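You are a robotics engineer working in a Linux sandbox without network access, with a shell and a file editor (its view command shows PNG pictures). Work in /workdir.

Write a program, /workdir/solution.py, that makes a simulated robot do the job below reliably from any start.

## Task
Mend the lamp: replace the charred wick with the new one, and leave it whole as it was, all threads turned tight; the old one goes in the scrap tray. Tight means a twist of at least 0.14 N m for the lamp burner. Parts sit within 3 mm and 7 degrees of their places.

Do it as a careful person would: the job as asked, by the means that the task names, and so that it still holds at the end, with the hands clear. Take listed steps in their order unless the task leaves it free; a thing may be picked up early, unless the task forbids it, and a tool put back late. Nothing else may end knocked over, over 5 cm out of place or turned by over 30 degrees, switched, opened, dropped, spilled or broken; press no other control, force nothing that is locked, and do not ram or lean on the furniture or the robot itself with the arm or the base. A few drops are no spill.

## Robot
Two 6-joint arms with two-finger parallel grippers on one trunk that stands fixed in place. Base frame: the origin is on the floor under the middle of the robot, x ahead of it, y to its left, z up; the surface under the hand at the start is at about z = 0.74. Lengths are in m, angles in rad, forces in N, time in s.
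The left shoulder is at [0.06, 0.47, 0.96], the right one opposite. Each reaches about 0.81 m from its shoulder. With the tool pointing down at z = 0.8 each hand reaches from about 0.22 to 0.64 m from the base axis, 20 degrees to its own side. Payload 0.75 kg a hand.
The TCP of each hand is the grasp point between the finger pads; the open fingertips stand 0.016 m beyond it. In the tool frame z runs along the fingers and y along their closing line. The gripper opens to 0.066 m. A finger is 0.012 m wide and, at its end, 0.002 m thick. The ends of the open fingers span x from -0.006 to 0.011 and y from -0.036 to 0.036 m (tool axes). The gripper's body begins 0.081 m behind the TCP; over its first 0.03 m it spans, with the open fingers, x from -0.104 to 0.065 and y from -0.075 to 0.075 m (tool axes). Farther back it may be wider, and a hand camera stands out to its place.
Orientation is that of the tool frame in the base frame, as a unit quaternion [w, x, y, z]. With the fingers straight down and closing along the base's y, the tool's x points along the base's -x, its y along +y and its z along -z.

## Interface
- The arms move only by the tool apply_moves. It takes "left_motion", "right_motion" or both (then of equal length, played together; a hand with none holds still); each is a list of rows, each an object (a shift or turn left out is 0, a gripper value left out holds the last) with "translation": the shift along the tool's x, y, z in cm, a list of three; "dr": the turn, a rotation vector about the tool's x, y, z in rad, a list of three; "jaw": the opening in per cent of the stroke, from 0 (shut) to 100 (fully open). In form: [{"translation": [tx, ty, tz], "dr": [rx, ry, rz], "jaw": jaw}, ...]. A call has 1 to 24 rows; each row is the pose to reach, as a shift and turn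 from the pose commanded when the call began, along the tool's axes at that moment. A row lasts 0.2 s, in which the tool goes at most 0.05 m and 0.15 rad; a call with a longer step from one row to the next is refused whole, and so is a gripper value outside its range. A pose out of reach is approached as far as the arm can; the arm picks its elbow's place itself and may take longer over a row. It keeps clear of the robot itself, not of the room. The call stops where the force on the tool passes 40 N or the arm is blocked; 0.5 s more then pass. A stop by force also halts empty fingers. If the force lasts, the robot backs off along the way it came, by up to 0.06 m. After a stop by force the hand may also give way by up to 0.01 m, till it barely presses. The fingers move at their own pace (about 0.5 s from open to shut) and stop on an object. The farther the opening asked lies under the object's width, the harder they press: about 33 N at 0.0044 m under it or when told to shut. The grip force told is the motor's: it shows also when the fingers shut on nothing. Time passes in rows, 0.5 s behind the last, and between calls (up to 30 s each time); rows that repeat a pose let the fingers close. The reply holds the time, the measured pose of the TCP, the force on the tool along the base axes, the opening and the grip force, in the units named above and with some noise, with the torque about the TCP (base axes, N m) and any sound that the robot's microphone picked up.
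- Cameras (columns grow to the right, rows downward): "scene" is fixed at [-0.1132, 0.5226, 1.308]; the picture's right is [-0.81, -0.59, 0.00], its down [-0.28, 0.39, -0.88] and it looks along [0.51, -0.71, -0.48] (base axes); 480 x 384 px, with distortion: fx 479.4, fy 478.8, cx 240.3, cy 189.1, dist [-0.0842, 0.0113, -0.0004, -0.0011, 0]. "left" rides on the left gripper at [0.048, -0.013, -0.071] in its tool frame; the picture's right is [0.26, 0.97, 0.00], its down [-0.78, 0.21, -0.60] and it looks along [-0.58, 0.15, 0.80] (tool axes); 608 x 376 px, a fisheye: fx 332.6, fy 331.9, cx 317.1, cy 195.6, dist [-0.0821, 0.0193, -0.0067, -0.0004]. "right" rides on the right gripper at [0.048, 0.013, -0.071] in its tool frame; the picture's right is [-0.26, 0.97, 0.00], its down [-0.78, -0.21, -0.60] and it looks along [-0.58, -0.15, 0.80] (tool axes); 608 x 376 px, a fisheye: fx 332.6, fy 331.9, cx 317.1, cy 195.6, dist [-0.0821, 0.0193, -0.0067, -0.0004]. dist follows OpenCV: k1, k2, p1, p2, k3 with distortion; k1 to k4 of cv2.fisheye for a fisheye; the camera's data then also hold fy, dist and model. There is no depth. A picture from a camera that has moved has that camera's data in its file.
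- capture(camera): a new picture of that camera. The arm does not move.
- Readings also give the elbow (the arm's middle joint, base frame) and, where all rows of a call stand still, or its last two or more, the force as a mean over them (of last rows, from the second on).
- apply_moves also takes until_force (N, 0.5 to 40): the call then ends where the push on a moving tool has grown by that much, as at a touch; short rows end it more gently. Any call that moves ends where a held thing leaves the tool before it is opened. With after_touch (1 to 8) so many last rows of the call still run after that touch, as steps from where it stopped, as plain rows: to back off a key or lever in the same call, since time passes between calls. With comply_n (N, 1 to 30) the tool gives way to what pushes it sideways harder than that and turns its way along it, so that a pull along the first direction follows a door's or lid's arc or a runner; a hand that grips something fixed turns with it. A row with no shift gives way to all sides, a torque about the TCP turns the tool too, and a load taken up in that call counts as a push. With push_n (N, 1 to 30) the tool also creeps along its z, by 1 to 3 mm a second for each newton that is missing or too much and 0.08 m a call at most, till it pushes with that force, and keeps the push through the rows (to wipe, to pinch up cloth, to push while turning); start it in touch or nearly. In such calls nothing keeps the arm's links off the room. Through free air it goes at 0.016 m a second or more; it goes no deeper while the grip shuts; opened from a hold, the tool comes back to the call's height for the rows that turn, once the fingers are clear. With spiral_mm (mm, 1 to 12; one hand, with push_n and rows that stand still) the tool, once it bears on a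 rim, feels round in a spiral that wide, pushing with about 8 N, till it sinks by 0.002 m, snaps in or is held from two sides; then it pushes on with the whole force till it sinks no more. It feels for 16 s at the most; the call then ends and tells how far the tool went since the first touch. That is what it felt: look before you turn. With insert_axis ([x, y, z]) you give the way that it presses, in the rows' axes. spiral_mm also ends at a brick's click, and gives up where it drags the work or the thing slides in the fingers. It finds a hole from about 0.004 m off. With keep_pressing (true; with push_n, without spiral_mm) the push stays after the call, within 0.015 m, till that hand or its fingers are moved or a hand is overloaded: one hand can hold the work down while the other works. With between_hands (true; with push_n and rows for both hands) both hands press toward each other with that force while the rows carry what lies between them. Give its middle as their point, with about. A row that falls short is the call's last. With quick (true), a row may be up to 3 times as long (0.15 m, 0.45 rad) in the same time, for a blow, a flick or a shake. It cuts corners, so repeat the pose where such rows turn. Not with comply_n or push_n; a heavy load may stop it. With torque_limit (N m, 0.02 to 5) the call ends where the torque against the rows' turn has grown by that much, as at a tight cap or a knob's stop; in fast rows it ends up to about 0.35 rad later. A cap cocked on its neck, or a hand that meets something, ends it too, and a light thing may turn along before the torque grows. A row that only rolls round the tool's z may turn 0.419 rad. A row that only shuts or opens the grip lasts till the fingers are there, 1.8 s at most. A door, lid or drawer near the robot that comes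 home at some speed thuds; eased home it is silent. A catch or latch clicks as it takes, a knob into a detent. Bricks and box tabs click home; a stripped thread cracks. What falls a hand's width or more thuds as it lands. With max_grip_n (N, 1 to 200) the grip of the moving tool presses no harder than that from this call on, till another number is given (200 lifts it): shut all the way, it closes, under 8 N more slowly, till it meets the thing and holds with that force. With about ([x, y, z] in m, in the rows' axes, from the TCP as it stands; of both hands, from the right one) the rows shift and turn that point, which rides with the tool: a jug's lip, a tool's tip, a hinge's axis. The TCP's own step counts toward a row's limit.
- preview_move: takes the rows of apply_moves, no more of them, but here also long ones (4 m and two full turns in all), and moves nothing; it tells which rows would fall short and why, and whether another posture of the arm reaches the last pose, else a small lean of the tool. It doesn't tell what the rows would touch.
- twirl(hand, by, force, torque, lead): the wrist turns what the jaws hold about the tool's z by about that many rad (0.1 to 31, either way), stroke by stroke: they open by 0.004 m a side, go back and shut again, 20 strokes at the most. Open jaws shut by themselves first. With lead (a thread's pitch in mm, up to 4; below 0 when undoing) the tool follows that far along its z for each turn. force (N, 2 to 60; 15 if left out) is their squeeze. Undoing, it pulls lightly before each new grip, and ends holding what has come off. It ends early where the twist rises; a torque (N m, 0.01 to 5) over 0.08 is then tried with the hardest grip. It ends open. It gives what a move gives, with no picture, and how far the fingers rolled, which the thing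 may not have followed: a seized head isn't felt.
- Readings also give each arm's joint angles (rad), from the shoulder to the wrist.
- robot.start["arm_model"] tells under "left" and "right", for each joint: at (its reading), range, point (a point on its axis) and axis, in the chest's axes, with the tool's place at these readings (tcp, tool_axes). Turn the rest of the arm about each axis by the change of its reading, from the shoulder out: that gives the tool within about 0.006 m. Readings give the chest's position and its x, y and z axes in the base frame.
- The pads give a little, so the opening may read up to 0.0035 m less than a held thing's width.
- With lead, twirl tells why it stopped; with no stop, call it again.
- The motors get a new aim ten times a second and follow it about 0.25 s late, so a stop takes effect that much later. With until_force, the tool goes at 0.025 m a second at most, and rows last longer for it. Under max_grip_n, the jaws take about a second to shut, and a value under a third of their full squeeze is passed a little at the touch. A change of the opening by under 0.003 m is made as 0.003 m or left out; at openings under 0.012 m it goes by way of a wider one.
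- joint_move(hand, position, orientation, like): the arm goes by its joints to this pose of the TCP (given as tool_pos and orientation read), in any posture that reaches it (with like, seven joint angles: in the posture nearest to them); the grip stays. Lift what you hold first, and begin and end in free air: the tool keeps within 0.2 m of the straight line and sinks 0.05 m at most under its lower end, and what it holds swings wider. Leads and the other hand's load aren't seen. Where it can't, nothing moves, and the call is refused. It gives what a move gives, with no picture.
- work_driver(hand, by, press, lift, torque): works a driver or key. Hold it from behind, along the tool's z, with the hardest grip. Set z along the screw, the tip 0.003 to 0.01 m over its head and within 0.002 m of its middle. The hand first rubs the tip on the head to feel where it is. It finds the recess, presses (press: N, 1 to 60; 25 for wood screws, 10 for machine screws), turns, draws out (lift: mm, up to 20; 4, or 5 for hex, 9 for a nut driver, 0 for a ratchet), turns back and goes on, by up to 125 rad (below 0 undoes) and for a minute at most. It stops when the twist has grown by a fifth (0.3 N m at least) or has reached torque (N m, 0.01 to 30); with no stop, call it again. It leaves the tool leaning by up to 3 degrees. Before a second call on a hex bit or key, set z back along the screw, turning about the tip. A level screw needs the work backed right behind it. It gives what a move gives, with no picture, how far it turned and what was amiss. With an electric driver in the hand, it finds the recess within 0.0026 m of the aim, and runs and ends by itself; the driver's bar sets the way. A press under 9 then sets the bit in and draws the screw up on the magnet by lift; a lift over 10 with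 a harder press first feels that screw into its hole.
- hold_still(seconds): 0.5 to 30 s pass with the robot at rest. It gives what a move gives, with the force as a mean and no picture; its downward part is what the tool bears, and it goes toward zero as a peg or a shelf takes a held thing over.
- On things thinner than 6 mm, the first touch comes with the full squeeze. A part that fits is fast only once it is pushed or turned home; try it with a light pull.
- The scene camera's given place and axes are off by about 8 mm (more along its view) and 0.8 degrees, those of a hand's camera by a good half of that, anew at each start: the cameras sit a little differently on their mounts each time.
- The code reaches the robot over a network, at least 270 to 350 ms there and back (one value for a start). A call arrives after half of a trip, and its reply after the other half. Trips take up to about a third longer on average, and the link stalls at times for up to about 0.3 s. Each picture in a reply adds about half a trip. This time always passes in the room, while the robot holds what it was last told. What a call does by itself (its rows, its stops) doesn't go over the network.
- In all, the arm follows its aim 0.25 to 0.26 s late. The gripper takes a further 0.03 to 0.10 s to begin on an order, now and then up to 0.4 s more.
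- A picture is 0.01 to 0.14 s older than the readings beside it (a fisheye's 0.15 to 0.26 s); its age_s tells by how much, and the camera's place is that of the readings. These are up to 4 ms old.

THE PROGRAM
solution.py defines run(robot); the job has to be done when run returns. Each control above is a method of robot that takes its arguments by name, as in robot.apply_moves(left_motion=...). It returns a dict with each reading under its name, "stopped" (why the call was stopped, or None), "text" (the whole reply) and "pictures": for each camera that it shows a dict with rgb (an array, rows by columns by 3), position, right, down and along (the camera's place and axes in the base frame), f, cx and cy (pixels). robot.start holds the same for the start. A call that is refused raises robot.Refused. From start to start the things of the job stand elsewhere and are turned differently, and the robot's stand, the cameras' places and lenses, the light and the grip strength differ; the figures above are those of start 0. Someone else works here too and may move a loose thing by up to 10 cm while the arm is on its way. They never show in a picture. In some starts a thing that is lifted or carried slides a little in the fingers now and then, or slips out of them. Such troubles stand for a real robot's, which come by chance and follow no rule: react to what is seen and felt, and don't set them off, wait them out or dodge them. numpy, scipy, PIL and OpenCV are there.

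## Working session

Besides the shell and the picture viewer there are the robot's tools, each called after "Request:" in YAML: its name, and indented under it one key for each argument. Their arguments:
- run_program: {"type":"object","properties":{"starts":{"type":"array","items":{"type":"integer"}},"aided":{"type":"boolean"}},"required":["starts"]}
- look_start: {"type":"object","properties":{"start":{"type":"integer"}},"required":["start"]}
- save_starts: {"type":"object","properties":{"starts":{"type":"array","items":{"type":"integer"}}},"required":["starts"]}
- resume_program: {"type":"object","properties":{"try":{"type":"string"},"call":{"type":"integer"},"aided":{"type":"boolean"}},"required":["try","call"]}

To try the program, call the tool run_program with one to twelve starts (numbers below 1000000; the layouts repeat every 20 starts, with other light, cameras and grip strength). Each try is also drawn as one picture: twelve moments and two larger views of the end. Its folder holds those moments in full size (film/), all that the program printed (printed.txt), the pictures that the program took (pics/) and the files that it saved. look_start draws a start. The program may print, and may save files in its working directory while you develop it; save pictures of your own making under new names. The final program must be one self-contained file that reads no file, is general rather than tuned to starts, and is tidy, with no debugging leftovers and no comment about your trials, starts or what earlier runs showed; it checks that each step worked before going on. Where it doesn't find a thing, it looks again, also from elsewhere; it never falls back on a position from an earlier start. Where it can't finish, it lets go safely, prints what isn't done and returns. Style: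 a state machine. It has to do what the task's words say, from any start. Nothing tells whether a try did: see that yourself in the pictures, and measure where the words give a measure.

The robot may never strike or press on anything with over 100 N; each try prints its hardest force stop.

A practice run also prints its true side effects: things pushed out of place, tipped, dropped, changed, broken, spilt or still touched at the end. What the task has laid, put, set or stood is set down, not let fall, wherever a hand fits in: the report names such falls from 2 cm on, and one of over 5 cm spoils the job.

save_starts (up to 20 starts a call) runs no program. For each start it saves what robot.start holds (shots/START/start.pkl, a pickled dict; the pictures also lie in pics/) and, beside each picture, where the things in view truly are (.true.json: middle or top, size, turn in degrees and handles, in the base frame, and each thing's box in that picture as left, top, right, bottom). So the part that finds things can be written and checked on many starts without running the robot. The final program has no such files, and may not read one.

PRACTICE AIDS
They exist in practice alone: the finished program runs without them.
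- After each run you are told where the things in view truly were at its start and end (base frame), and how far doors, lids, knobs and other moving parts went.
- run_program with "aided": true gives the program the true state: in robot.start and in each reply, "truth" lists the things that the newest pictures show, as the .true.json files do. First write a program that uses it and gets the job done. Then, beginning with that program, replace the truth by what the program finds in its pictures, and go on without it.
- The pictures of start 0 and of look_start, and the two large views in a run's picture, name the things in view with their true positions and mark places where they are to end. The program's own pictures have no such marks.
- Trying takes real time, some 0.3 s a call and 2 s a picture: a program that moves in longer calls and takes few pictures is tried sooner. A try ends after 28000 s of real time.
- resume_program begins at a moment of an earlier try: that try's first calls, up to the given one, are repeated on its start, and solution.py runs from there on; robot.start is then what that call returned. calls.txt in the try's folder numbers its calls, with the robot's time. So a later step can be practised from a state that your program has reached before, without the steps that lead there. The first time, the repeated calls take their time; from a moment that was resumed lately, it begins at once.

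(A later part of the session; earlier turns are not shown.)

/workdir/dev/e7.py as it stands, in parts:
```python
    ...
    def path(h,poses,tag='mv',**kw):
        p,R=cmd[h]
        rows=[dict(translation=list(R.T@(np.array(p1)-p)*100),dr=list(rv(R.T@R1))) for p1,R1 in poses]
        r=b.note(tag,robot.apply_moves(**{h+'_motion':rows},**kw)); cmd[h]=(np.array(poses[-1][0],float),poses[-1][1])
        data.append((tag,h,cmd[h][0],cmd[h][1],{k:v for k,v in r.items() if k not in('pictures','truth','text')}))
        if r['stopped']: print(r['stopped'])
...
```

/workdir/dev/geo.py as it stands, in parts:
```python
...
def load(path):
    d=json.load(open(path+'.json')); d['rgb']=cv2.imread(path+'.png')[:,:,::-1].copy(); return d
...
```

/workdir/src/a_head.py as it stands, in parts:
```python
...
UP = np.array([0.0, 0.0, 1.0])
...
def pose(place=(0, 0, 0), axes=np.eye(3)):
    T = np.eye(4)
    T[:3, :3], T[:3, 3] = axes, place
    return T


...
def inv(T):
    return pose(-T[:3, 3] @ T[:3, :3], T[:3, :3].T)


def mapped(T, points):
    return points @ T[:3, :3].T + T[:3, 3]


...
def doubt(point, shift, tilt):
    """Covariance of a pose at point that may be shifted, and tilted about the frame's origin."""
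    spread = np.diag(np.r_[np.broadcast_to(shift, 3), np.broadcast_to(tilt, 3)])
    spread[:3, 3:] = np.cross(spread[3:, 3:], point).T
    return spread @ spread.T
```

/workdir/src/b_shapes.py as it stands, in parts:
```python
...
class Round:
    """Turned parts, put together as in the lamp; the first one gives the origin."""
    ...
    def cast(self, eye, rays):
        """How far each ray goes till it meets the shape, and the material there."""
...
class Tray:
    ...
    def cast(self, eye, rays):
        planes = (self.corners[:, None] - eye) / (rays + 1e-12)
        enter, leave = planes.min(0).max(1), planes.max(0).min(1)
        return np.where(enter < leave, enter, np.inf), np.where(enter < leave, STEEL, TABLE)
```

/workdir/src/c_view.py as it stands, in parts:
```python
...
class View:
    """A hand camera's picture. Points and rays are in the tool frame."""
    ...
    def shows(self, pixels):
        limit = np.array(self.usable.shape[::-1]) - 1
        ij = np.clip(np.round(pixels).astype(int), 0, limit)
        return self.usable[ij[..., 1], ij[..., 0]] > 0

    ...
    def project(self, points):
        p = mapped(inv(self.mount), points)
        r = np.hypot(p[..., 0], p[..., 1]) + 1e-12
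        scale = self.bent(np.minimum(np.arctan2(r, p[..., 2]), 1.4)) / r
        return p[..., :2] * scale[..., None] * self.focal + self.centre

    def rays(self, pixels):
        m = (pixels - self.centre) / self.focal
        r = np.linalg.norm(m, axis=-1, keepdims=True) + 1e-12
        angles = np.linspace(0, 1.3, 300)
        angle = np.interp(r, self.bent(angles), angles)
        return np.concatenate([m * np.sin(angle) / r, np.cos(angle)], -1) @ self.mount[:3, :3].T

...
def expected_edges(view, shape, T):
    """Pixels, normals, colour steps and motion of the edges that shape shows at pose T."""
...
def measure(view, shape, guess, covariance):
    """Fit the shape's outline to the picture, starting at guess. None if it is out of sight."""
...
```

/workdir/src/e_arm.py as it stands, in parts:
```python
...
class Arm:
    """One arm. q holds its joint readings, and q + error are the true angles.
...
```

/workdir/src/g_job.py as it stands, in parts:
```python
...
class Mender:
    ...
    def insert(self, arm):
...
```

Request:
resume_program:
  try: "013_start14"
  call: 228
  aided: true

```text
start 14: the program ran to its end; ended at 444 s after 65 calls; force stops 0; side effects: lamp burner is still touched; picture: runs/014_start14/film.png
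truly, at the start (base frame, m): new wick middle [0.47, 0.029, 0.756], turned 115.0 degrees; lamp chimney middle [0.36, 0.17, 0.872], turned -90.0 degrees; lamp shade middle [0.36, 0.17, 0.88], turned -90.0 degrees; lamp burner middle [0.36, 0.17, 0.81], turned -90.0 degrees; lamp scrap top [0.293, -0.009, 0.744], turned -57.0 degrees; scrap tray middle [0.293, -0.009, 0.751], turned -57.0 degrees; paraffin lamp foot middle [0.36, 0.17, 0.786], turned -90.0 degrees; leaflet middle [0.685, 0.05, 0.873], turned -80.0 degrees; mould side middle [0.39, -0.318, 0.773], turned 180.0 degrees; mould side middle [0.39, -0.362, 0.773], turned 180.0 degrees
truly, at the end (base frame, m): new wick middle [0.361, 0.174, 0.818], turned 93.0 degrees; lamp chimney middle [0.402, 0.307, 0.803], turned -69.0 degrees; lamp shade middle [0.402, 0.307, 0.811], turned -69.0 degrees; lamp burner middle [0.36, 0.174, 0.811], turned 161.0 degrees; charred wick middle [0.289, -0.016, 0.76], turned -106.0 degrees; lamp scrap top [0.293, -0.01, 0.744], turned -57.0 degrees; paraffin lamp foot middle [0.36, 0.174, 0.786], turned -114.0 degrees; scrap tray middle [0.293, -0.01, 0.751], turned -57.0 degrees; mould side middle [0.39, -0.362, 0.773], turned 180.0 degrees; long divider middle [0.39, -0.409, 0.77], turned 0.0 degrees; mould side middle [0.39, -0.318, 0.773], turned 180.0 degrees; clamping frame middle [0.302, -0.58, 0.757], turned -90.0 degrees; leaflet middle [0.685, 0.05, 0.873], turned -80.0 degrees; mould base middle [0.47, -0.58, 0.748], turned -90.0 degrees; mould end middle [0.329, -0.757, 0.769], turned -90.0 degrees; mould end middle [0.451, -0.757, 0.769], turned -90.0 degrees
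-0.017 twist -0.719 lift 0.9 0.05 foot [361. 173. 740.] y-111.0 t0 | new [0. 1. 0.] t0 | bur [0. 0. 0.] t0 y150.0 []
277 426   step -0.084 -0.049 twist -0.41 lift -3.1 0.05 foot [360. 174. 740.] y-113.0 t0 | new [1. 0. 0.] t0 | bur [0. 0. 0.] t0 y149.0 []
278 427   step -0.109 -0.072 twist -0.638 lift 2.1 0.05 foot [360. 174. 740.] y-114.0 t0 | new [1. 0. 0.] t0 | bur [0. 0. 0.] t0 y148.0 []
279 428   step -0.134 -0.098 twist -0.593 lift 2.1 0.05 foot [360. 174. 740.] y-114.0 t0 | new [1. 0. 0.] t0 | bur [0. 0. 0.] t0 y148.0 []
280 430   back -0.109 -0.096 twist 0.073 lift 0.6 0.05 foot [360. 174. 740.] y-114.0 t0 | new [1. 0. 0.] t0 | bur [0. 0. 0.] t0 y148.0
281 431   back -0.084 -0.079 twist 0.197 lift -0.9 0.05 foot [360. 174. 740.] y-114.0 t0 | new [1. 0. 0.] t0 | bur [0. 0. 0.] t0 y148.0
282 432   back -0.059 -0.061 twist 0.31 lift -0.7 0.05 foot [360. 174. 740.] y-114.0 t0 | new [1. 0. 0.] t0 | bur [0. 0. 0.] t0 y148.0
283 433   back -0.034 -0.04 twist 0.277 lift -0.5 0.05 foot [360. 174. 740.] y-114.0 t0 | new [1. 0. 0.] t0 | bur [0. 0. 0.] t0 y148.0
284 434   back -0.009 -0.01 twist 0.322 lift -1.0 0.05 foot [360. 174. 740.] y-114.0 t0 | new [1. 0. 0.] t0 | bur [0. 0. 0.] t0 y148.0
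285 435   back 0.016 0.007 twist 0.364 lift 0.1 0.05 foot [360. 174. 740.] y-114.0 t0 | new [1. 0. 0.] t0 | bur [0. 0. 0.] t0 y149.0
286 436   back 0.041 0.038 twist 0.38 lift -0.3 0.05 foot [360. 174. 740.] y-114.0 t0 | new [1. 0. 0.] t0 | bur [0. 0. 0.] t0 y151.0
287 437   back 0.066 0.061 twist 0.367 lift 0.0 0.05 foot [360. 174. 740.] y-114.0 t0 | new [1. 0. 0.] t0 | bur [0. 0. 0.] t0 y152.0
288 438   back 0.091 0.089 twist 0.337 lift 0.4 0.05 foot [360. 174. 740.] y-114.0 t0 | new [1. 0. 0.] t0 | bur [0. 0. 0.] t0 y154.0
289 440   back 0.116 0.112 twist 0.349 lift -0.3 0.05 foot [360. 174. 740.] y-114.0 t0 | new [1. 0. 0.] t0 | bur [0. 0. 0.] t0 y155.0
290 441   back 0.141 0.134 twist 0.33 lift 0.6 0.05 foot [360. 174. 740.] y-114.0 t0 | new [1. 0. 0.] t0 | bur [0. 0. 0.] t0 y156.0
291 442   back 0.166 0.162 twist 0.28 lift 0.0 0.05 foot [360. 174. 740.] y-114.0 t0 | new [1. 0. 0.] t0 | bur [0. 0. 0.] t0 y158.0
292 443   back 0.191 0.187 twist 0.291 lift -0.5 0.05 foot [360. 174. 740.] y-114.0 t0 | new [1. 0. 0.] t0 | bur [0. 0. 0.] t0 y159.0
293 444   back 0.216 0.213 twist 0.276 lift -0.2 0.05 foot [360. 174. 740.] y-114.0 t0 | new [1. 0. 0.] t0 | bur [0. 0. 0.] t0 y161.0
293 444 END foot [360. 174. 740.] y-114.0 t0 | new [1. 0. 0.] t0 | bur [0. 0. 0.] t0 y161.0
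```

```bash
cd /workdir; grep -v settle runs/014_start14/printed.txt | awk '$1>228 && $1<278' | cut -c1-190 | sed 's/| new \[[^]]*\] t[0-9]*//'
```

```text
229 362   unload 0.0
233 367   in hand burner 0.112 595 [-2.52  0.38 35.12] [1.08 0.18] moved [-2.37  0.3   5.35] err [ 5.01  9.87 11.97]
233 367   seen foot 0.476 293 moved [0.49 0.42] res [ 0.03  0.04 -0.04] [-0.06 -0.11] err [0.82 9.98] mark 7
243 381   in hand burner 0.091 564 [-3.95 -0.21 40.77] [2.7  0.13] moved [-1.42 -0.59  5.65] err [ 3.6   7.13 14.79]
243 381   seen foot 0.476 294 moved [-0.22 -0.24] res [-0.17 -0.2   0.29] [-0.04  0.02] err [0.6  9.74] mark 7
243 381   hover miss [0.46 0.43 0.54] [ 0.22 -0.19 -0.38]
247 388 27.8
248 389   press 4.0 sank 0.388 short [1.17 1.58 2.39] lift 11.3 foot [360. 171. 740.] y-90.0 t0  | bur [0. 0. 0.] t0 y-130.0
249 396   stopped: stopped in row 13 (left hand): the torque grew by the amount asked; the commanded pose is now the measured one
249 396   turn 0.616 twist 0.292 lift 1.2 foot [360. 171. 740.] y-90.0 t0  | bur [0. 0. 0.] t0 y-179.0
250 397   step 0.591 0.614 twist -0.195 lift 1.9 0.05 foot [360. 171. 740.] y-90.0 t0  | bur [0. 0. 0.] t0 y-179.0 []
251 398   step 0.566 0.588 twist -0.286 lift 1.3 0.05 foot [360. 171. 740.] y-90.0 t0  | bur [0. 0. 0.] t0 y180.0 []
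252 399   step 0.541 0.562 twist -0.308 lift 0.7 0.05 foot [360. 171. 740.] y-90.0 t0  | bur [0. 0. 0.] t0 y178.0 []
253 400   step 0.516 0.536 twist -0.341 lift 0.3 0.05 foot [360. 171. 740.] y-90.0 t0  | bur [0. 0. 0.] t0 y177.0 []
254 401   step 0.491 0.52 twist -0.357 lift -0.5 0.05 foot [360. 171. 740.] y-90.0 t0  | bur [0. 0. 0.] t0 y176.0 []
255 402   step 0.466 0.485 twist -0.329 lift -0.1 0.05 foot [360. 171. 740.] y-90.0 t0  | bur [0. 0. 0.] t0 y174.0 []
256 403   step 0.441 0.475 twist -0.44 lift -1.0 0.05 foot [360. 171. 740.] y-90.0 t0  | bur [0. 0. 0.] t0 y174.0 []
257 404   step 0.416 0.445 twist -0.345 lift -2.1 0.05 foot [360. 171. 740.] y-90.0 t0  | bur [0. 0. 0.] t0 y172.0 []
258 405   step 0.391 0.424 twist -0.47 lift -1.7 0.05 foot [360. 171. 740.] y-91.0 t0  | bur [0. 0. 0.] t0 y171.0 []
259 406   step 0.366 0.393 twist -0.536 lift 0.2 0.05 foot [360. 171. 740.] y-91.0 t0  | bur [0. 0. 0.] t0 y170.0 []
260 408   step 0.341 0.38 twist -0.742 lift 0.6 0.05 foot [360. 171. 740.] y-92.0 t0  | bur [0. 0. 0.] t0 y170.0 []
261 409   step 0.316 0.361 twist -0.697 lift 0.4 0.05 foot [360. 171. 740.] y-93.0 t0  | bur [0. 0. 0.] t0 y169.0 []
262 410   step 0.291 0.332 twist -0.705 lift -0.6 0.05 foot [360. 171. 740.] y-94.0 t0  | bur [0. 0. 0.] t0 y167.0 []
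263 411   step 0.266 0.312 twist -0.707 lift -0.1 0.05 foot [360. 171. 740.] y-95.0 t0  | bur [0. 0. 0.] t0 y166.0 []
264 412   step 0.241 0.281 twist -0.51 lift -1.4 0.05 foot [360. 172. 740.] y-97.0 t0  | bur [0. 0. 0.] t0 y165.0 []
265 413   step 0.216 0.251 twist -0.741 lift 2.1 0.05 foot [360. 172. 740.] y-98.0 t0  | bur [0. 0. 0.] t0 y163.0 []
266 414   step 0.191 0.232 twist -0.774 lift 0.2 0.05 foot [360. 172. 740.] y-99.0 t0  | bur [0. 0. 0.] t0 y162.0 []
267 415   step 0.166 0.209 twist -0.659 lift 0.1 0.05 foot [360. 172. 740.] y-100.0 t0  | bur [0. 0. 0.] t0 y161.0 []
268 416   step 0.141 0.192 twist -0.673 lift -0.8 0.05 foot [360. 172. 740.] y-101.0 t0  | bur [0. 0. 0.] t0 y160.0 []
269 418   step 0.116 0.161 twist -0.679 lift 1.2 0.05 foot [360. 172. 740.] y-103.0 t0  | bur [0. 0. 0.] t0 y159.0 []
270 419   step 0.091 0.136 twist -0.725 lift -0.6 0.05 foot [360. 172. 740.] y-104.0 t0  | bur [0. 0. 0.] t0 y157.0 []
271 420   step 0.066 0.105 twist -0.598 lift 2.6 0.05 foot [360. 172. 740.] y-106.0 t0  | bur [0. 0. 0.] t0 y156.0 []
272 421   step 0.041 0.091 twist -0.765 lift 1.2 0.05 foot [361. 173. 740.] y-107.0 t0  | bur [0. 0. 0.] t0 y155.0 []
273 422   step 0.016 0.058 twist -0.699 lift 1.2 0.05 foot [361. 173. 740.] y-107.0 t0  | bur [0. 0. 0.] t0 y154.0 []
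274 423   step -0.009 0.023 twist -0.472 lift -2.4 0.05 foot [360. 173. 740.] y-109.0 t0  | bur [0. 0. 0.] t0 y153.0 []
275 424   step -0.034 0.01 twist -0.694 lift 0.9 0.05 foot [360. 173. 740.] y-110.0 t0  | bur [0. 0. 0.] t0 y152.0 []
276 425   step -0.059 -0.017 twist -0.719 lift 0.9 0.05 foot [361. 173. 740.] y-111.0 t0  | bur [0. 0. 0.] t0 y150.0 []
277 426   step -0.084 -0.049 twist -0.41 lift -3.1 0.05 foot [360. 174. 740.] y-113.0 t0  | bur [0. 0. 0.] t0 y149.0 []
```

```bash
cd /workdir; cat > dev/load.py <<'E'
import sys,pickle,time,json,glob; sys.path.insert(0,'dev')
def trace(*a): pass
exec(''.join(open(f).read() for f in sorted(glob.glob('src/[a-f]_*.py'))))
np.set_printoptions(precision=2,suppress=True,linewidth=190)
NAMES = {'foot': 'paraffin lamp foot', 'old wick': 'charred wick', 'new wick': 'new wick', 'burner': 'lamp burner','chimney': 'lamp chimney', 'shade': 'lamp shade', 'tray': 'scrap tray'}
WHOLE=['foot','old wick','burner','chimney','shade']
class Rb:
    def __init__(s,st): s.start=st
def shot(s):
    st=pickle.load(open(f'shots/{s}/start.pkl','rb')); T={}
    for f in glob.glob(f'shots/{s}/pics/*.true.json'):
        for t in json.load(open(f))['things']: T[t['name']]=t
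    return st,T
def at(T,n):
    t=T.get(NAMES[n]); return None if t is None else np.array(t['centre'][:2]+[t['foot_top_z'][0]])
def overlay(v,items,sc=1):
    im=cv2.resize(v.image[:,:,::-1].astype(np.uint8),None,fx=sc,fy=sc,interpolation=cv2.INTER_CUBIC)
    for sh,T in items:
        if isinstance(sh,Tray):
            c=np.array([(x,y,.022) for x,y in ((-.045,-.035),(.045,-.035),(.045,.035),(-.045,.035))]); cv2.polylines(im,[np.round(v.project(mapped(T,c))*sc).astype(np.int32)],True,(0,255,255),1)
        else:
            for q in expected_edges(v,sh,T)[0]: cv2.circle(im,tuple(int(c*8) for c in (q+.5)*sc-.5),4,(255,255,0),-1,cv2.LINE_AA,3)
    return im
def sheet(ims,cols,out='view/a.png'):
    ims=list(ims)
    while len(ims)%cols: ims.append(ims[0]*0)
    cv2.imwrite(out,np.vstack([np.hstack(ims[i:i+cols]) for i in range(0,len(ims),cols)]))
E
cat > dev/col.py <<'E'
exec(open('dev/load.py').read())
def feats(v):
    I=v.image+6; F=np.stack([np.log(I[...,0]/I[...,1]),np.log(I[...,2]/I[...,1]),np.log(I.mean(-1))],-1)
    blue=(F[...,1]-F[...,0]>0.2)&(F[...,2]>np.log(70))&(v.usable>0)
    ref=np.median(F[blue],0); return F-ref,ref,blue.mean()
S={m:[] for m in range(8)}; refs=[]
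def take(v,sh,T):
    F,ref,fr=feats(v); refs.append(np.r_[ref,fr])
    yy,xx=np.mgrid[0:376:2,0:608:2]; px=np.stack([xx,yy],-1).reshape(-1,2).astype(float)
    c=v.project(mapped(T,sh.height/2*UP)); k=(np.linalg.norm(px-c,axis=1)<170)&v.shows(px)
    M=np.full(len(px),-1); M[k]=sh.cast(mapped(inv(T),v.mount[:3,3]),v.rays(px[k])@T[:3,:3])[1]; M=M.reshape(yy.shape)
    for m in range(1,8):
        e=cv2.erode((M==m).astype(np.uint8),np.ones((2,2),np.uint8))>0
        if e.sum()>15: f=F[::2,::2][e]; S[m].append(f[np.random.randint(len(f),size=100)])
    if sh.height<0.04:
        ring=(cv2.dilate((M>0).astype(np.uint8),np.ones((15,15),np.uint8))>0)&(cv2.dilate((M>0).astype(np.uint8),np.ones((4,4),np.uint8))==0)&(M==0)
        f=F[::2,::2][ring]; S[0].append(f[np.random.randint(len(f),size=100)])
for s in range(20):
    st,T=shot(s)
    for h in ('left','right'):
        a=Arm(Rb(st),h); v=View(st['pictures'][h],a.mount,a.width)
        for parts in (WHOLE,['new wick']):
            g=inv(a.tool)@pose(at(T,parts[0])); sh=Round(parts); f=measure(v,sh,g,doubt(g[:3,3],.005,.04))
            if f and f.support>0.33 and f.points>60: take(v,sh,f.pose)
P,D=pickle.load(open('dev/ba2.pkl','rb')); N=dict(old='old wick',wick='new wick')
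for d in D[::3]:
    f=d['fit']
    if f and f['q']>0.25 and len(d['names'])<5: take(View(d['v'].pic,pose(d['v'].t,d['v'].R),d['v'].w),Round([N.get(n,n) for n in d['names']]),pose(f['p'],f['F']))
refs=np.array(refs); print('ref',np.percentile(refs,[0,50,100],axis=0))
for m,n in enumerate('table red green brass white char glass'.split()):
    X=np.vstack(S[m]); print(n,len(S[m]),*np.percentile(X,[5,25,50,75,95],axis=0).T)
pickle.dump(S,open('dev/col.pkl','wb'))
im=np.full((700,1400,3),30,np.uint8); C=[(255,150,80),(60,60,255),(60,220,60),(0,190,255),(255,255,255),(130,130,130),(255,100,255)]
for m in range(7):
    X=np.vstack(S[m]); X=X[np.random.randint(len(X),size=2500)]
    for x in X:
        cv2.circle(im,(int(250+200*x[0]),int(100-200*x[1])),1,C[m]); cv2.circle(im,(int(850+150*(x[0]-x[1])),int(200-200*x[2])),1,C[m])
cv2.imwrite('view/a.png',im)
E
python3 dev/col.py
```

```text
ref [[-0.2855  0.0953  4.5145  0.0115]
 [-0.1771  0.139   5.0359  0.3018]
 [-0.1001  0.193   5.3327  0.5541]]
table 31 [-0.0209 -0.0025  0.0112  0.0262  0.0526] [-0.0364 -0.0162 -0.0049  0.0043  0.0161] [-0.3598 -0.1653 -0.016   0.0618  0.1884]
red 56 [0.57   0.9531 1.111  1.213  1.3362] [-0.3998 -0.3224 -0.2448 -0.1609 -0.0672] [-0.9058 -0.6785 -0.5269 -0.3694  0.    ]
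green 40 [-0.5219 -0.4274 -0.346  -0.2139  0.048 ] [-0.6043 -0.5659 -0.5296 -0.4212 -0.1828] [-0.6445 -0.433  -0.3405 -0.2097  0.2608]
brass 33 [0.2112 0.435  0.545  0.7696 1.1418] [-1.4934 -1.0083 -0.8448 -0.7129 -0.4359] [-1.4151 -0.9717 -0.7739 -0.6035  0.0274]
white 27 [0.1758 0.2045 0.2231 0.2424 0.2753] [-0.2956 -0.2331 -0.2016 -0.1711 -0.1265] [-0.9502 -0.2169  0.0588  0.2296  0.4203]
char 15 [0.2295 0.2947 0.3488 0.42   0.6426] [-1.2196 -0.749  -0.2764 -0.2201 -0.1497] [-1.8931 -1.5007 -1.2722 -0.9912 -0.6534]
glass 26 [0.0503 0.0989 0.1227 0.1444 0.1809] [-0.2543 -0.2036 -0.18   -0.1564 -0.1259] [-0.0037  0.0775  0.1325  0.215   0.4074]
```

View /workdir/view/a.png

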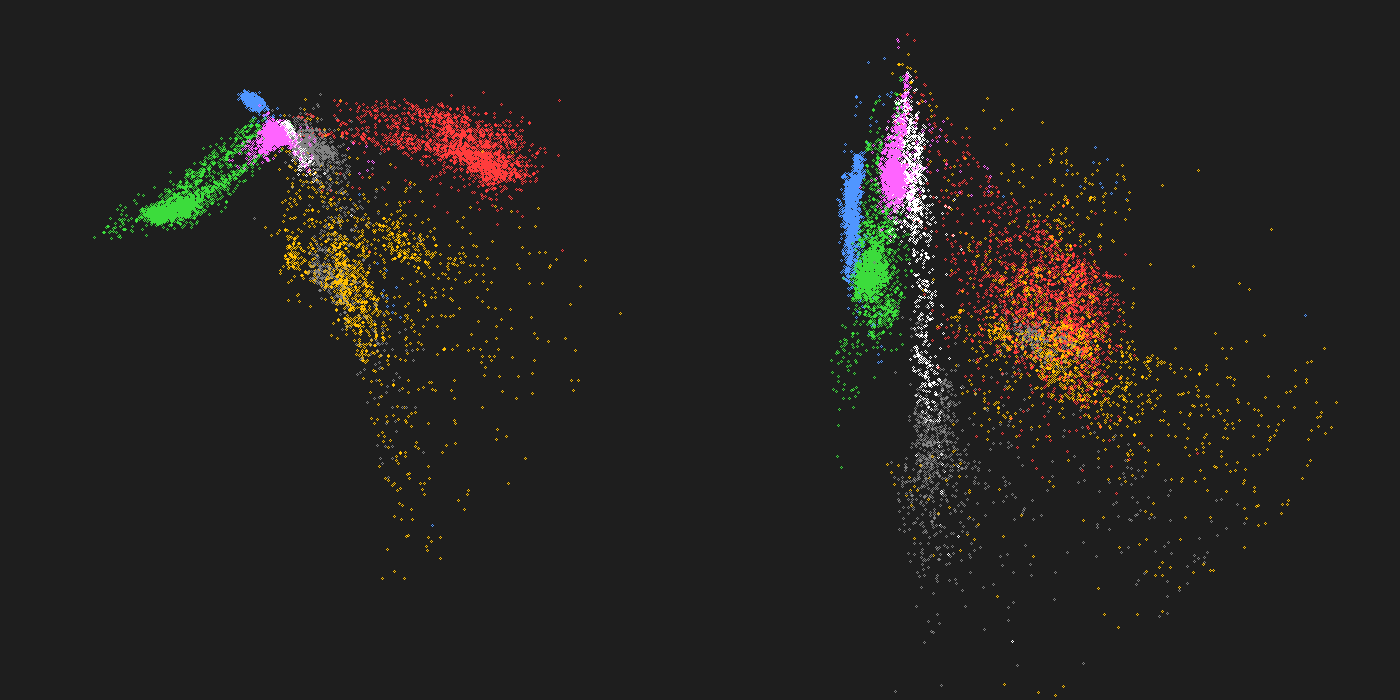

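```bash
cd /workdir && ls -la . src dev && cat build.py && cat src/a_head.py src/b_shapes.py
```

```text
.:
total 88
drwxr-xr-x  9 agent agent  4096 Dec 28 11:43 .
drwxr-xr-x 22 root  root   4096 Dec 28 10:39 ..
-rw-r--r--  1 agent agent   472 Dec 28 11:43 build.py
drwxr-xr-x  2 agent agent  4096 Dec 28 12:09 dev
drwxr-xr-x  2 agent agent  4096 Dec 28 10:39 pics
drwxr-xr-x 18 agent agent  4096 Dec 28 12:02 runs
drwxr-xr-x 22 agent agent  4096 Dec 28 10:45 shots
-rw-r--r--  1 agent agent 47669 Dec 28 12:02 solution.py
drwxr-xr-x  2 agent agent  4096 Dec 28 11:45 src
drwxr-xr-x  3 agent agent  4096 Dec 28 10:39 start0
drwxr-xr-x  2 agent agent  4096 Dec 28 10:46 view

dev:
total 1987996
drwxr-xr-x 2 agent agent      4096 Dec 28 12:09 .
drwxr-xr-x 9 agent agent      4096 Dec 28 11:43 ..
-rw-r--r-- 1 agent agent 678370593 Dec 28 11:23 ba.pkl
-rw-r--r-- 1 agent agent      3838 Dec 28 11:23 ba.py
-rw-r--r-- 1 agent agent 678371205 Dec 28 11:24 ba2.pkl
-rw-r--r-- 1 agent agent      2250 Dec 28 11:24 ba2.py
-rw-r--r-- 1 agent agent    281784 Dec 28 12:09 col.pkl
-rw-r--r-- 1 agent agent      2420 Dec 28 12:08 col.py
-rw-r--r-- 1 agent agent      2124 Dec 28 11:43 dbg.py
-rw-r--r-- 1 agent agent       904 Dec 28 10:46 e1.py
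-rw-r--r-- 1 agent agent      1566 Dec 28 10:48 e2.py
-rw-r--r-- 1 agent agent      2523 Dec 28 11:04 e3.py
-rw-r--r-- 1 agent agent      2064 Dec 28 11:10 e4.py
-rw-r--r-- 1 agent agent      1820 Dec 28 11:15 e5.py
-rw-r--r-- 1 agent agent      1422 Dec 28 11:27 e6.py
-rw-r--r-- 1 agent agent      1929 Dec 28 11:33 e7.py
-rw-r--r-- 1 agent agent      2169 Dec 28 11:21 fing.pkl
-rw-r--r-- 1 agent agent      3348 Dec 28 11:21 fing.py
-rw-r--r-- 1 agent agent     12508 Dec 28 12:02 g_v1.py
-rw-r--r-- 1 agent agent      1705 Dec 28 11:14 geo.py
-rw-r--r-- 1 agent agent      2499 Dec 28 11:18 kin.py
-rw-r--r-- 1 agent agent      1119 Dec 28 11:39 lay.py
-rw-r--r-- 1 agent agent       930 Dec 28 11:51 lg.py
-rw-r--r-- 1 agent agent      2487 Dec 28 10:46 lib.py
-rw-r--r-- 1 agent agent       524 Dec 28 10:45 list.py
-rw-r--r-- 1 agent agent      1550 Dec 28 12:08 load.py
-rw-r--r-- 1 agent agent       549 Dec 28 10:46 m2.py
-rw-r--r-- 1 agent agent       581 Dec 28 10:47 mk.py
-rw-r--r-- 1 agent agent       423 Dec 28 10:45 mont.py
-rw-r--r-- 1 agent agent    128511 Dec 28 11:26 off.pkl
-rw-r--r-- 1 agent agent       589 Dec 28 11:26 off.py
-rw-r--r-- 1 agent agent      1194 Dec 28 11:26 off2.py
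-rw-r--r-- 1 agent agent      1405 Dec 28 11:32 p6.py
-rw-r--r-- 1 agent agent       816 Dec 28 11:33 p7.py
-rw-r--r-- 1 agent agent 678364908 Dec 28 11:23 set1.pkl
-rw-r--r-- 1 agent agent      2251 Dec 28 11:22 set1.py
-rw-r--r-- 1 agent agent      8738 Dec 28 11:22 sor.py
-rw-r--r-- 1 agent agent      1303 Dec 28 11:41 t1.py
-rw-r--r-- 1 agent agent      1359 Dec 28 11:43 t2.py
-rw-r--r-- 1 agent agent       708 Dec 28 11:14 v1.py
-rw-r--r-- 1 agent agent       802 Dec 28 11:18 v2.py
-rw-r--r-- 1 agent agent      2883 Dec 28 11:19 vis.py

src:
total 60
drwxr-xr-x 2 agent agent  4096 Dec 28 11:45 .
drwxr-xr-x 9 agent agent  4096 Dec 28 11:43 ..
-rw-r--r-- 1 agent agent  2362 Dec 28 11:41 a_head.py
-rw-r--r-- 1 agent agent  6415 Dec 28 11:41 b_shapes.py
-rw-r--r-- 1 agent agent 10912 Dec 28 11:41 c_view.py
-rw-r--r-- 1 agent agent 12023 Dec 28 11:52 e_arm.py
-rw-r--r-- 1 agent agent 12508 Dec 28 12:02 g_job.py
import sys,glob,re
mode=sys.argv[1]
files=sorted(glob.glob('src/*.py'))
src=''.join(open(f).read() for f in files)
if mode=='final':
    src=''.join(l for l in src.splitlines(True) if '#DBG' not in l)
else:
    rp=repr(('/workdir/runs/%s/log.pkl'%sys.argv[2],int(sys.argv[3]))) if len(sys.argv)>3 else 'None'
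    src+=open('dev/dbg.py').read()+'REPLAY = '+rp+'\n'
open('solution.py','w').write(src); compile(src,'solution.py','exec'); print(len(src.splitlines()),'lines')
"""Mend the paraffin lamp: old wick out and into the scrap tray, new wick in, all put back.

The program is a state machine (class Mender). It sees with the two hand cameras: a thing is
first spotted by its colours and then measured by fitting its outline to the picture's edges.
Each camera is calibrated on its own fingers, and the joints' zero errors are worked out from
the things seen standing on the table. Lengths are in m unless marked mm; a pose is a 4 x 4
matrix, and a part's z is its axis, with the origin in its underside.
"""
from collections import namedtuple

import cv2
import numpy as np
from scipy.ndimage import gaussian_filter1d
from scipy.spatial.transform import Rotation

TABLE_Z = 0.74
UP = np.array([0.0, 0.0, 1.0])
TURN = 2 * np.pi


class Trouble(Exception):
    """A step did not work as planned."""


# ---------------------------------------------------------------- geometry

def unit(v):
    return v / (np.linalg.norm(v, axis=-1, keepdims=True) + 1e-12)


def rot(vector):
    return cv2.Rodrigues(np.asarray(vector, float))[0]


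def rotvec(matrix):
    return Rotation.from_matrix(matrix).as_rotvec()


def pose(place=(0, 0, 0), axes=np.eye(3)):
    T = np.eye(4)
    T[:3, :3], T[:3, 3] = axes, place
    return T


def true_axes(columns):
    u, _, v = np.linalg.svd(np.array(columns, float).T)
    return u @ v


def inv(T):
    return pose(-T[:3, 3] @ T[:3, :3], T[:3, :3].T)


def mapped(T, points):
    return points @ T[:3, :3].T + T[:3, 3]


def raised(T, height):
    return pose(height * UP) @ T


def nudged(T, change):
    """T shifted by change[:3] and turned about its own origin by change[3:]."""
    return pose(T[:3, 3] + change[:3], rot(change[3:]) @ T[:3, :3])


def change_between(A, B):
    return np.r_[B[:3, 3] - A[:3, 3], rotvec(B[:3, :3] @ A[:3, :3].T)]


def turn_onto(a, b):
    """The smallest turn that takes direction a to direction b."""
    normal = np.cross(a, b)
    return rot(unit(normal) * np.arctan2(np.linalg.norm(normal), a @ b))


def lean(T):
    return np.arccos(np.clip(T[2, 2], -1, 1))


def doubt(point, shift, tilt):
    """Covariance of a pose at point that may be shifted, and tilted about the frame's origin."""
    spread = np.diag(np.r_[np.broadcast_to(shift, 3), np.broadcast_to(tilt, 3)])
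    spread[:3, 3:] = np.cross(spread[3:, 3:], point).T
    return spread @ spread.T


# ---------------------------------------------------------------- the things' shapes

TABLE, RED, GREEN, BRASS, WHITE, CHAR, GLASS, STEEL = range(8)
COLOURS = np.array([(115, 135, 165), (170, 50, 45), (60, 130, 70), (150, 105, 30),
                    (220, 215, 205), (45, 40, 40), (180, 180, 175), (180, 180, 180)])


def wick_profile(cloth):
    return [(7.4, 0, BRASS, 0), (14, 0, BRASS, 1), (14, 3.1, BRASS, 1), (10.5, 3.1, cloth, 1),
            (10.5, 31, cloth, 1), (9.6, 32, cloth, 0), (7.4, 32, cloth, 1), (7.4, 0, cloth, 0)]


# Corners of each part's section: radius and height in mm, the material from there on, and
# whether the corner shows as an edge.
PROFILES = {
    'foot': [(0, 0, RED, 0), (56, 0, RED, 1), (56, 5.8, RED, 1), (44.3, 11.9, RED, 0),
             (52, 21.9, RED, 1), (52, 37.9, RED, 1), (42, 49, RED, 1), (16.9, 53.4, BRASS, 0),
             (16.9, 60.8, BRASS, 1), (15.4, 62, BRASS, 0), (6.6, 62, BRASS, 0),
             (6.6, 92, BRASS, 1), (5.4, 92, BRASS, 1), (5.4, 62, BRASS, 0), (0, 62, BRASS, 0)],
    'old wick': wick_profile(CHAR),
    'new wick': wick_profile(WHITE),
    'burner': [(17.5, 0, BRASS, 0), (21, 0, BRASS, 1), (21, 11.9, BRASS, 0), (26, 11.9, BRASS, 1),
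               (26, 29.1, BRASS, 1), (25, 29.1, BRASS, 0), (22.8, 27, BRASS, 1),
               (22.8, 15, BRASS, 0), (13, 15, BRASS, 0), (13, 33, BRASS, 1), (11.1, 33, BRASS, 1),
               (11.1, 11.8, BRASS, 1), (17.5, 11, BRASS, 0), (17.5, 0, BRASS, 0)],
    'chimney': [(19, 0, GLASS, 0), (22, 0, GLASS, 1), (22, 20, GLASS, 0), (29, 42, GLASS, 0),
                (29, 46, GLASS, 1), (17.3, 74, GLASS, 0), (22, 74, GLASS, 0), (22, 75.3, GLASS, 1),
                (17.1, 75.3, GLASS, 1), (17.1, 126, GLASS, 1), (14.5, 126, GLASS, 1),
                (14.5, 0, GLASS, 0)],
    'shade': [(57, 0, GREEN, 0), (59, 0, GREEN, 1), (59, 2.65, GREEN, 1), (20.9, 30.2, GREEN, 1),
              (20.9, 42, GREEN, 1), (17.9, 42, GREEN, 1), (17.9, 28.3, GREEN, 1),
              (57, 0, GREEN, 0)],
}
# Height of each part's underside over the table in the whole lamp.
SEATS = {'foot': 0.0, 'old wick': 0.062, 'new wick': 0.062, 'burner': 0.054, 'chimney': 0.069,
         'shade': 0.119}


class Round:
    """Turned parts, put together as in the lamp; the first one gives the origin."""

    def __init__(self, parts):
        rows = []
        for part in parts:
            base = np.array([0, SEATS[part] - SEATS[parts[0]]])
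            for a, b in zip(PROFILES[part], PROFILES[part][1:]):
                rows.append((np.array(a[:2]) / 1000 + base, np.array(b[:2]) / 1000 + base, *a[2:]))
        self.start, self.end, self.material, self.sharp = map(np.array, zip(*rows))
        self.along = unit(self.end - self.start)
        self.normal = self.along[:, ::-1] * [1, -1]
        self.level = (self.normal * self.start).sum(1)
        self.low = np.minimum(self.start, self.end) - 1e-6
        self.high = np.maximum(self.start, self.end) + 1e-6
        self.radius, self.height = self.high.max(0)

    def cast(self, eye, rays):
        """How far each ray goes till it meets the shape, and the material there."""
        nr, nz = self.normal.T
        k, dz = self.level - nz * eye[2], rays[:, 2:] * nz
        a = nr ** 2 * (rays[:, :2] ** 2).sum(1)[:, None] - dz ** 2
        b = nr ** 2 * (rays[:, :2] @ eye[:2])[:, None] + k * dz
        c = nr ** 2 * (eye[:2] @ eye[:2]) - k ** 2
        square = np.where(np.abs(nr) < 1e-6, 0, b * b - a * c)
        root, a = np.sqrt(np.maximum(square, 0)), np.where(np.abs(a) < 1e-12, 1e-12, a)
        reach = np.full(a.shape, np.inf)
        for t in ((-b - root) / a, (-b + root) / a):
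            z = eye[2] + t * rays[:, 2:]
            r = np.hypot(eye[0] + t * rays[:, :1], eye[1] + t * rays[:, 1:2])
            hit = ((square >= 0) & (t > 0) & (z >= self.low[:, 1]) & (z <= self.high[:, 1])
                   & (r >= self.low[:, 0]) & (r <= self.high[:, 0]))
            reach = np.minimum(reach, np.where(hit, t, np.inf))
        nearest = reach.min(1)
        return nearest, np.where(np.isfinite(nearest), self.material[reach.argmin(1)], TABLE)

    def outline(self, eye, step):
        """Points and tangents of the rims and silhouette lines that can be seen from eye."""
        marks = []
        for i in np.flatnonzero(self.sharp):
            count = max(16, int(TURN * self.start[i, 0] / step))
            marks += [(i, 0, TURN * k / count, 1) for k in range(count)]
        off_axis, bearing = np.hypot(eye[0], eye[1]), np.arctan2(eye[1], eye[0])
        for i, (nr, nz) in enumerate(self.normal):
            k = self.level[i] - nz * eye[2]
            if nr > 0.05 and abs(k) < nr * off_axis:
                half = np.arccos(k / (nr * off_axis))
                length = np.linalg.norm(self.end[i] - self.start[i])
                count = int(length * off_axis / np.linalg.norm(eye) / step)
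                marks += [(i, (j + 0.5) / count, bearing + side * half, 0)
                          for j in range(count) for side in (-1, 1)]
        i, share, angle, rim = np.array(marks).T
        i, rim = i.astype(int), rim[:, None] > 0
        section = self.start[i] + share[:, None] * (self.end - self.start)[i]
        out = np.stack([np.cos(angle), np.sin(angle), 0 * angle], 1)
        points = section[:, :1] * out + section[:, 1:] * UP
        slope = self.along[i, :1] * out + self.along[i, 1:] * UP
        sight = points + np.where(rim, 0, 1e-4) * out - eye
        seen = self.cast(eye, unit(sight))[0] > np.linalg.norm(sight, axis=1) - 4e-4
        return points[seen], np.where(rim, np.cross(UP, out), slope)[seen]

    def bands(self):
        """For each stretch of the section, points on the two circles that bound it."""
        angle = np.linspace(0, TURN, 36, endpoint=False)
        ring = np.stack([np.cos(angle), np.sin(angle), 0 * angle], 1)
        return [np.vstack([r * ring + z * UP for r, z in ends])
                for ends in zip(self.start, self.end)]


class Tray:
    """The scrap tray, which looks like a block of steel."""
    corners = np.array([(-0.045, -0.035, 0), (0.045, 0.035, 0.022)])
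    radius, height, floor = 0.055, 0.022, 0.004

    def cast(self, eye, rays):
        planes = (self.corners[:, None] - eye) / (rays + 1e-12)
        enter, leave = planes.min(0).max(1), planes.max(0).min(1)
        return np.where(enter < leave, enter, np.inf), np.where(enter < leave, STEEL, TABLE)
```

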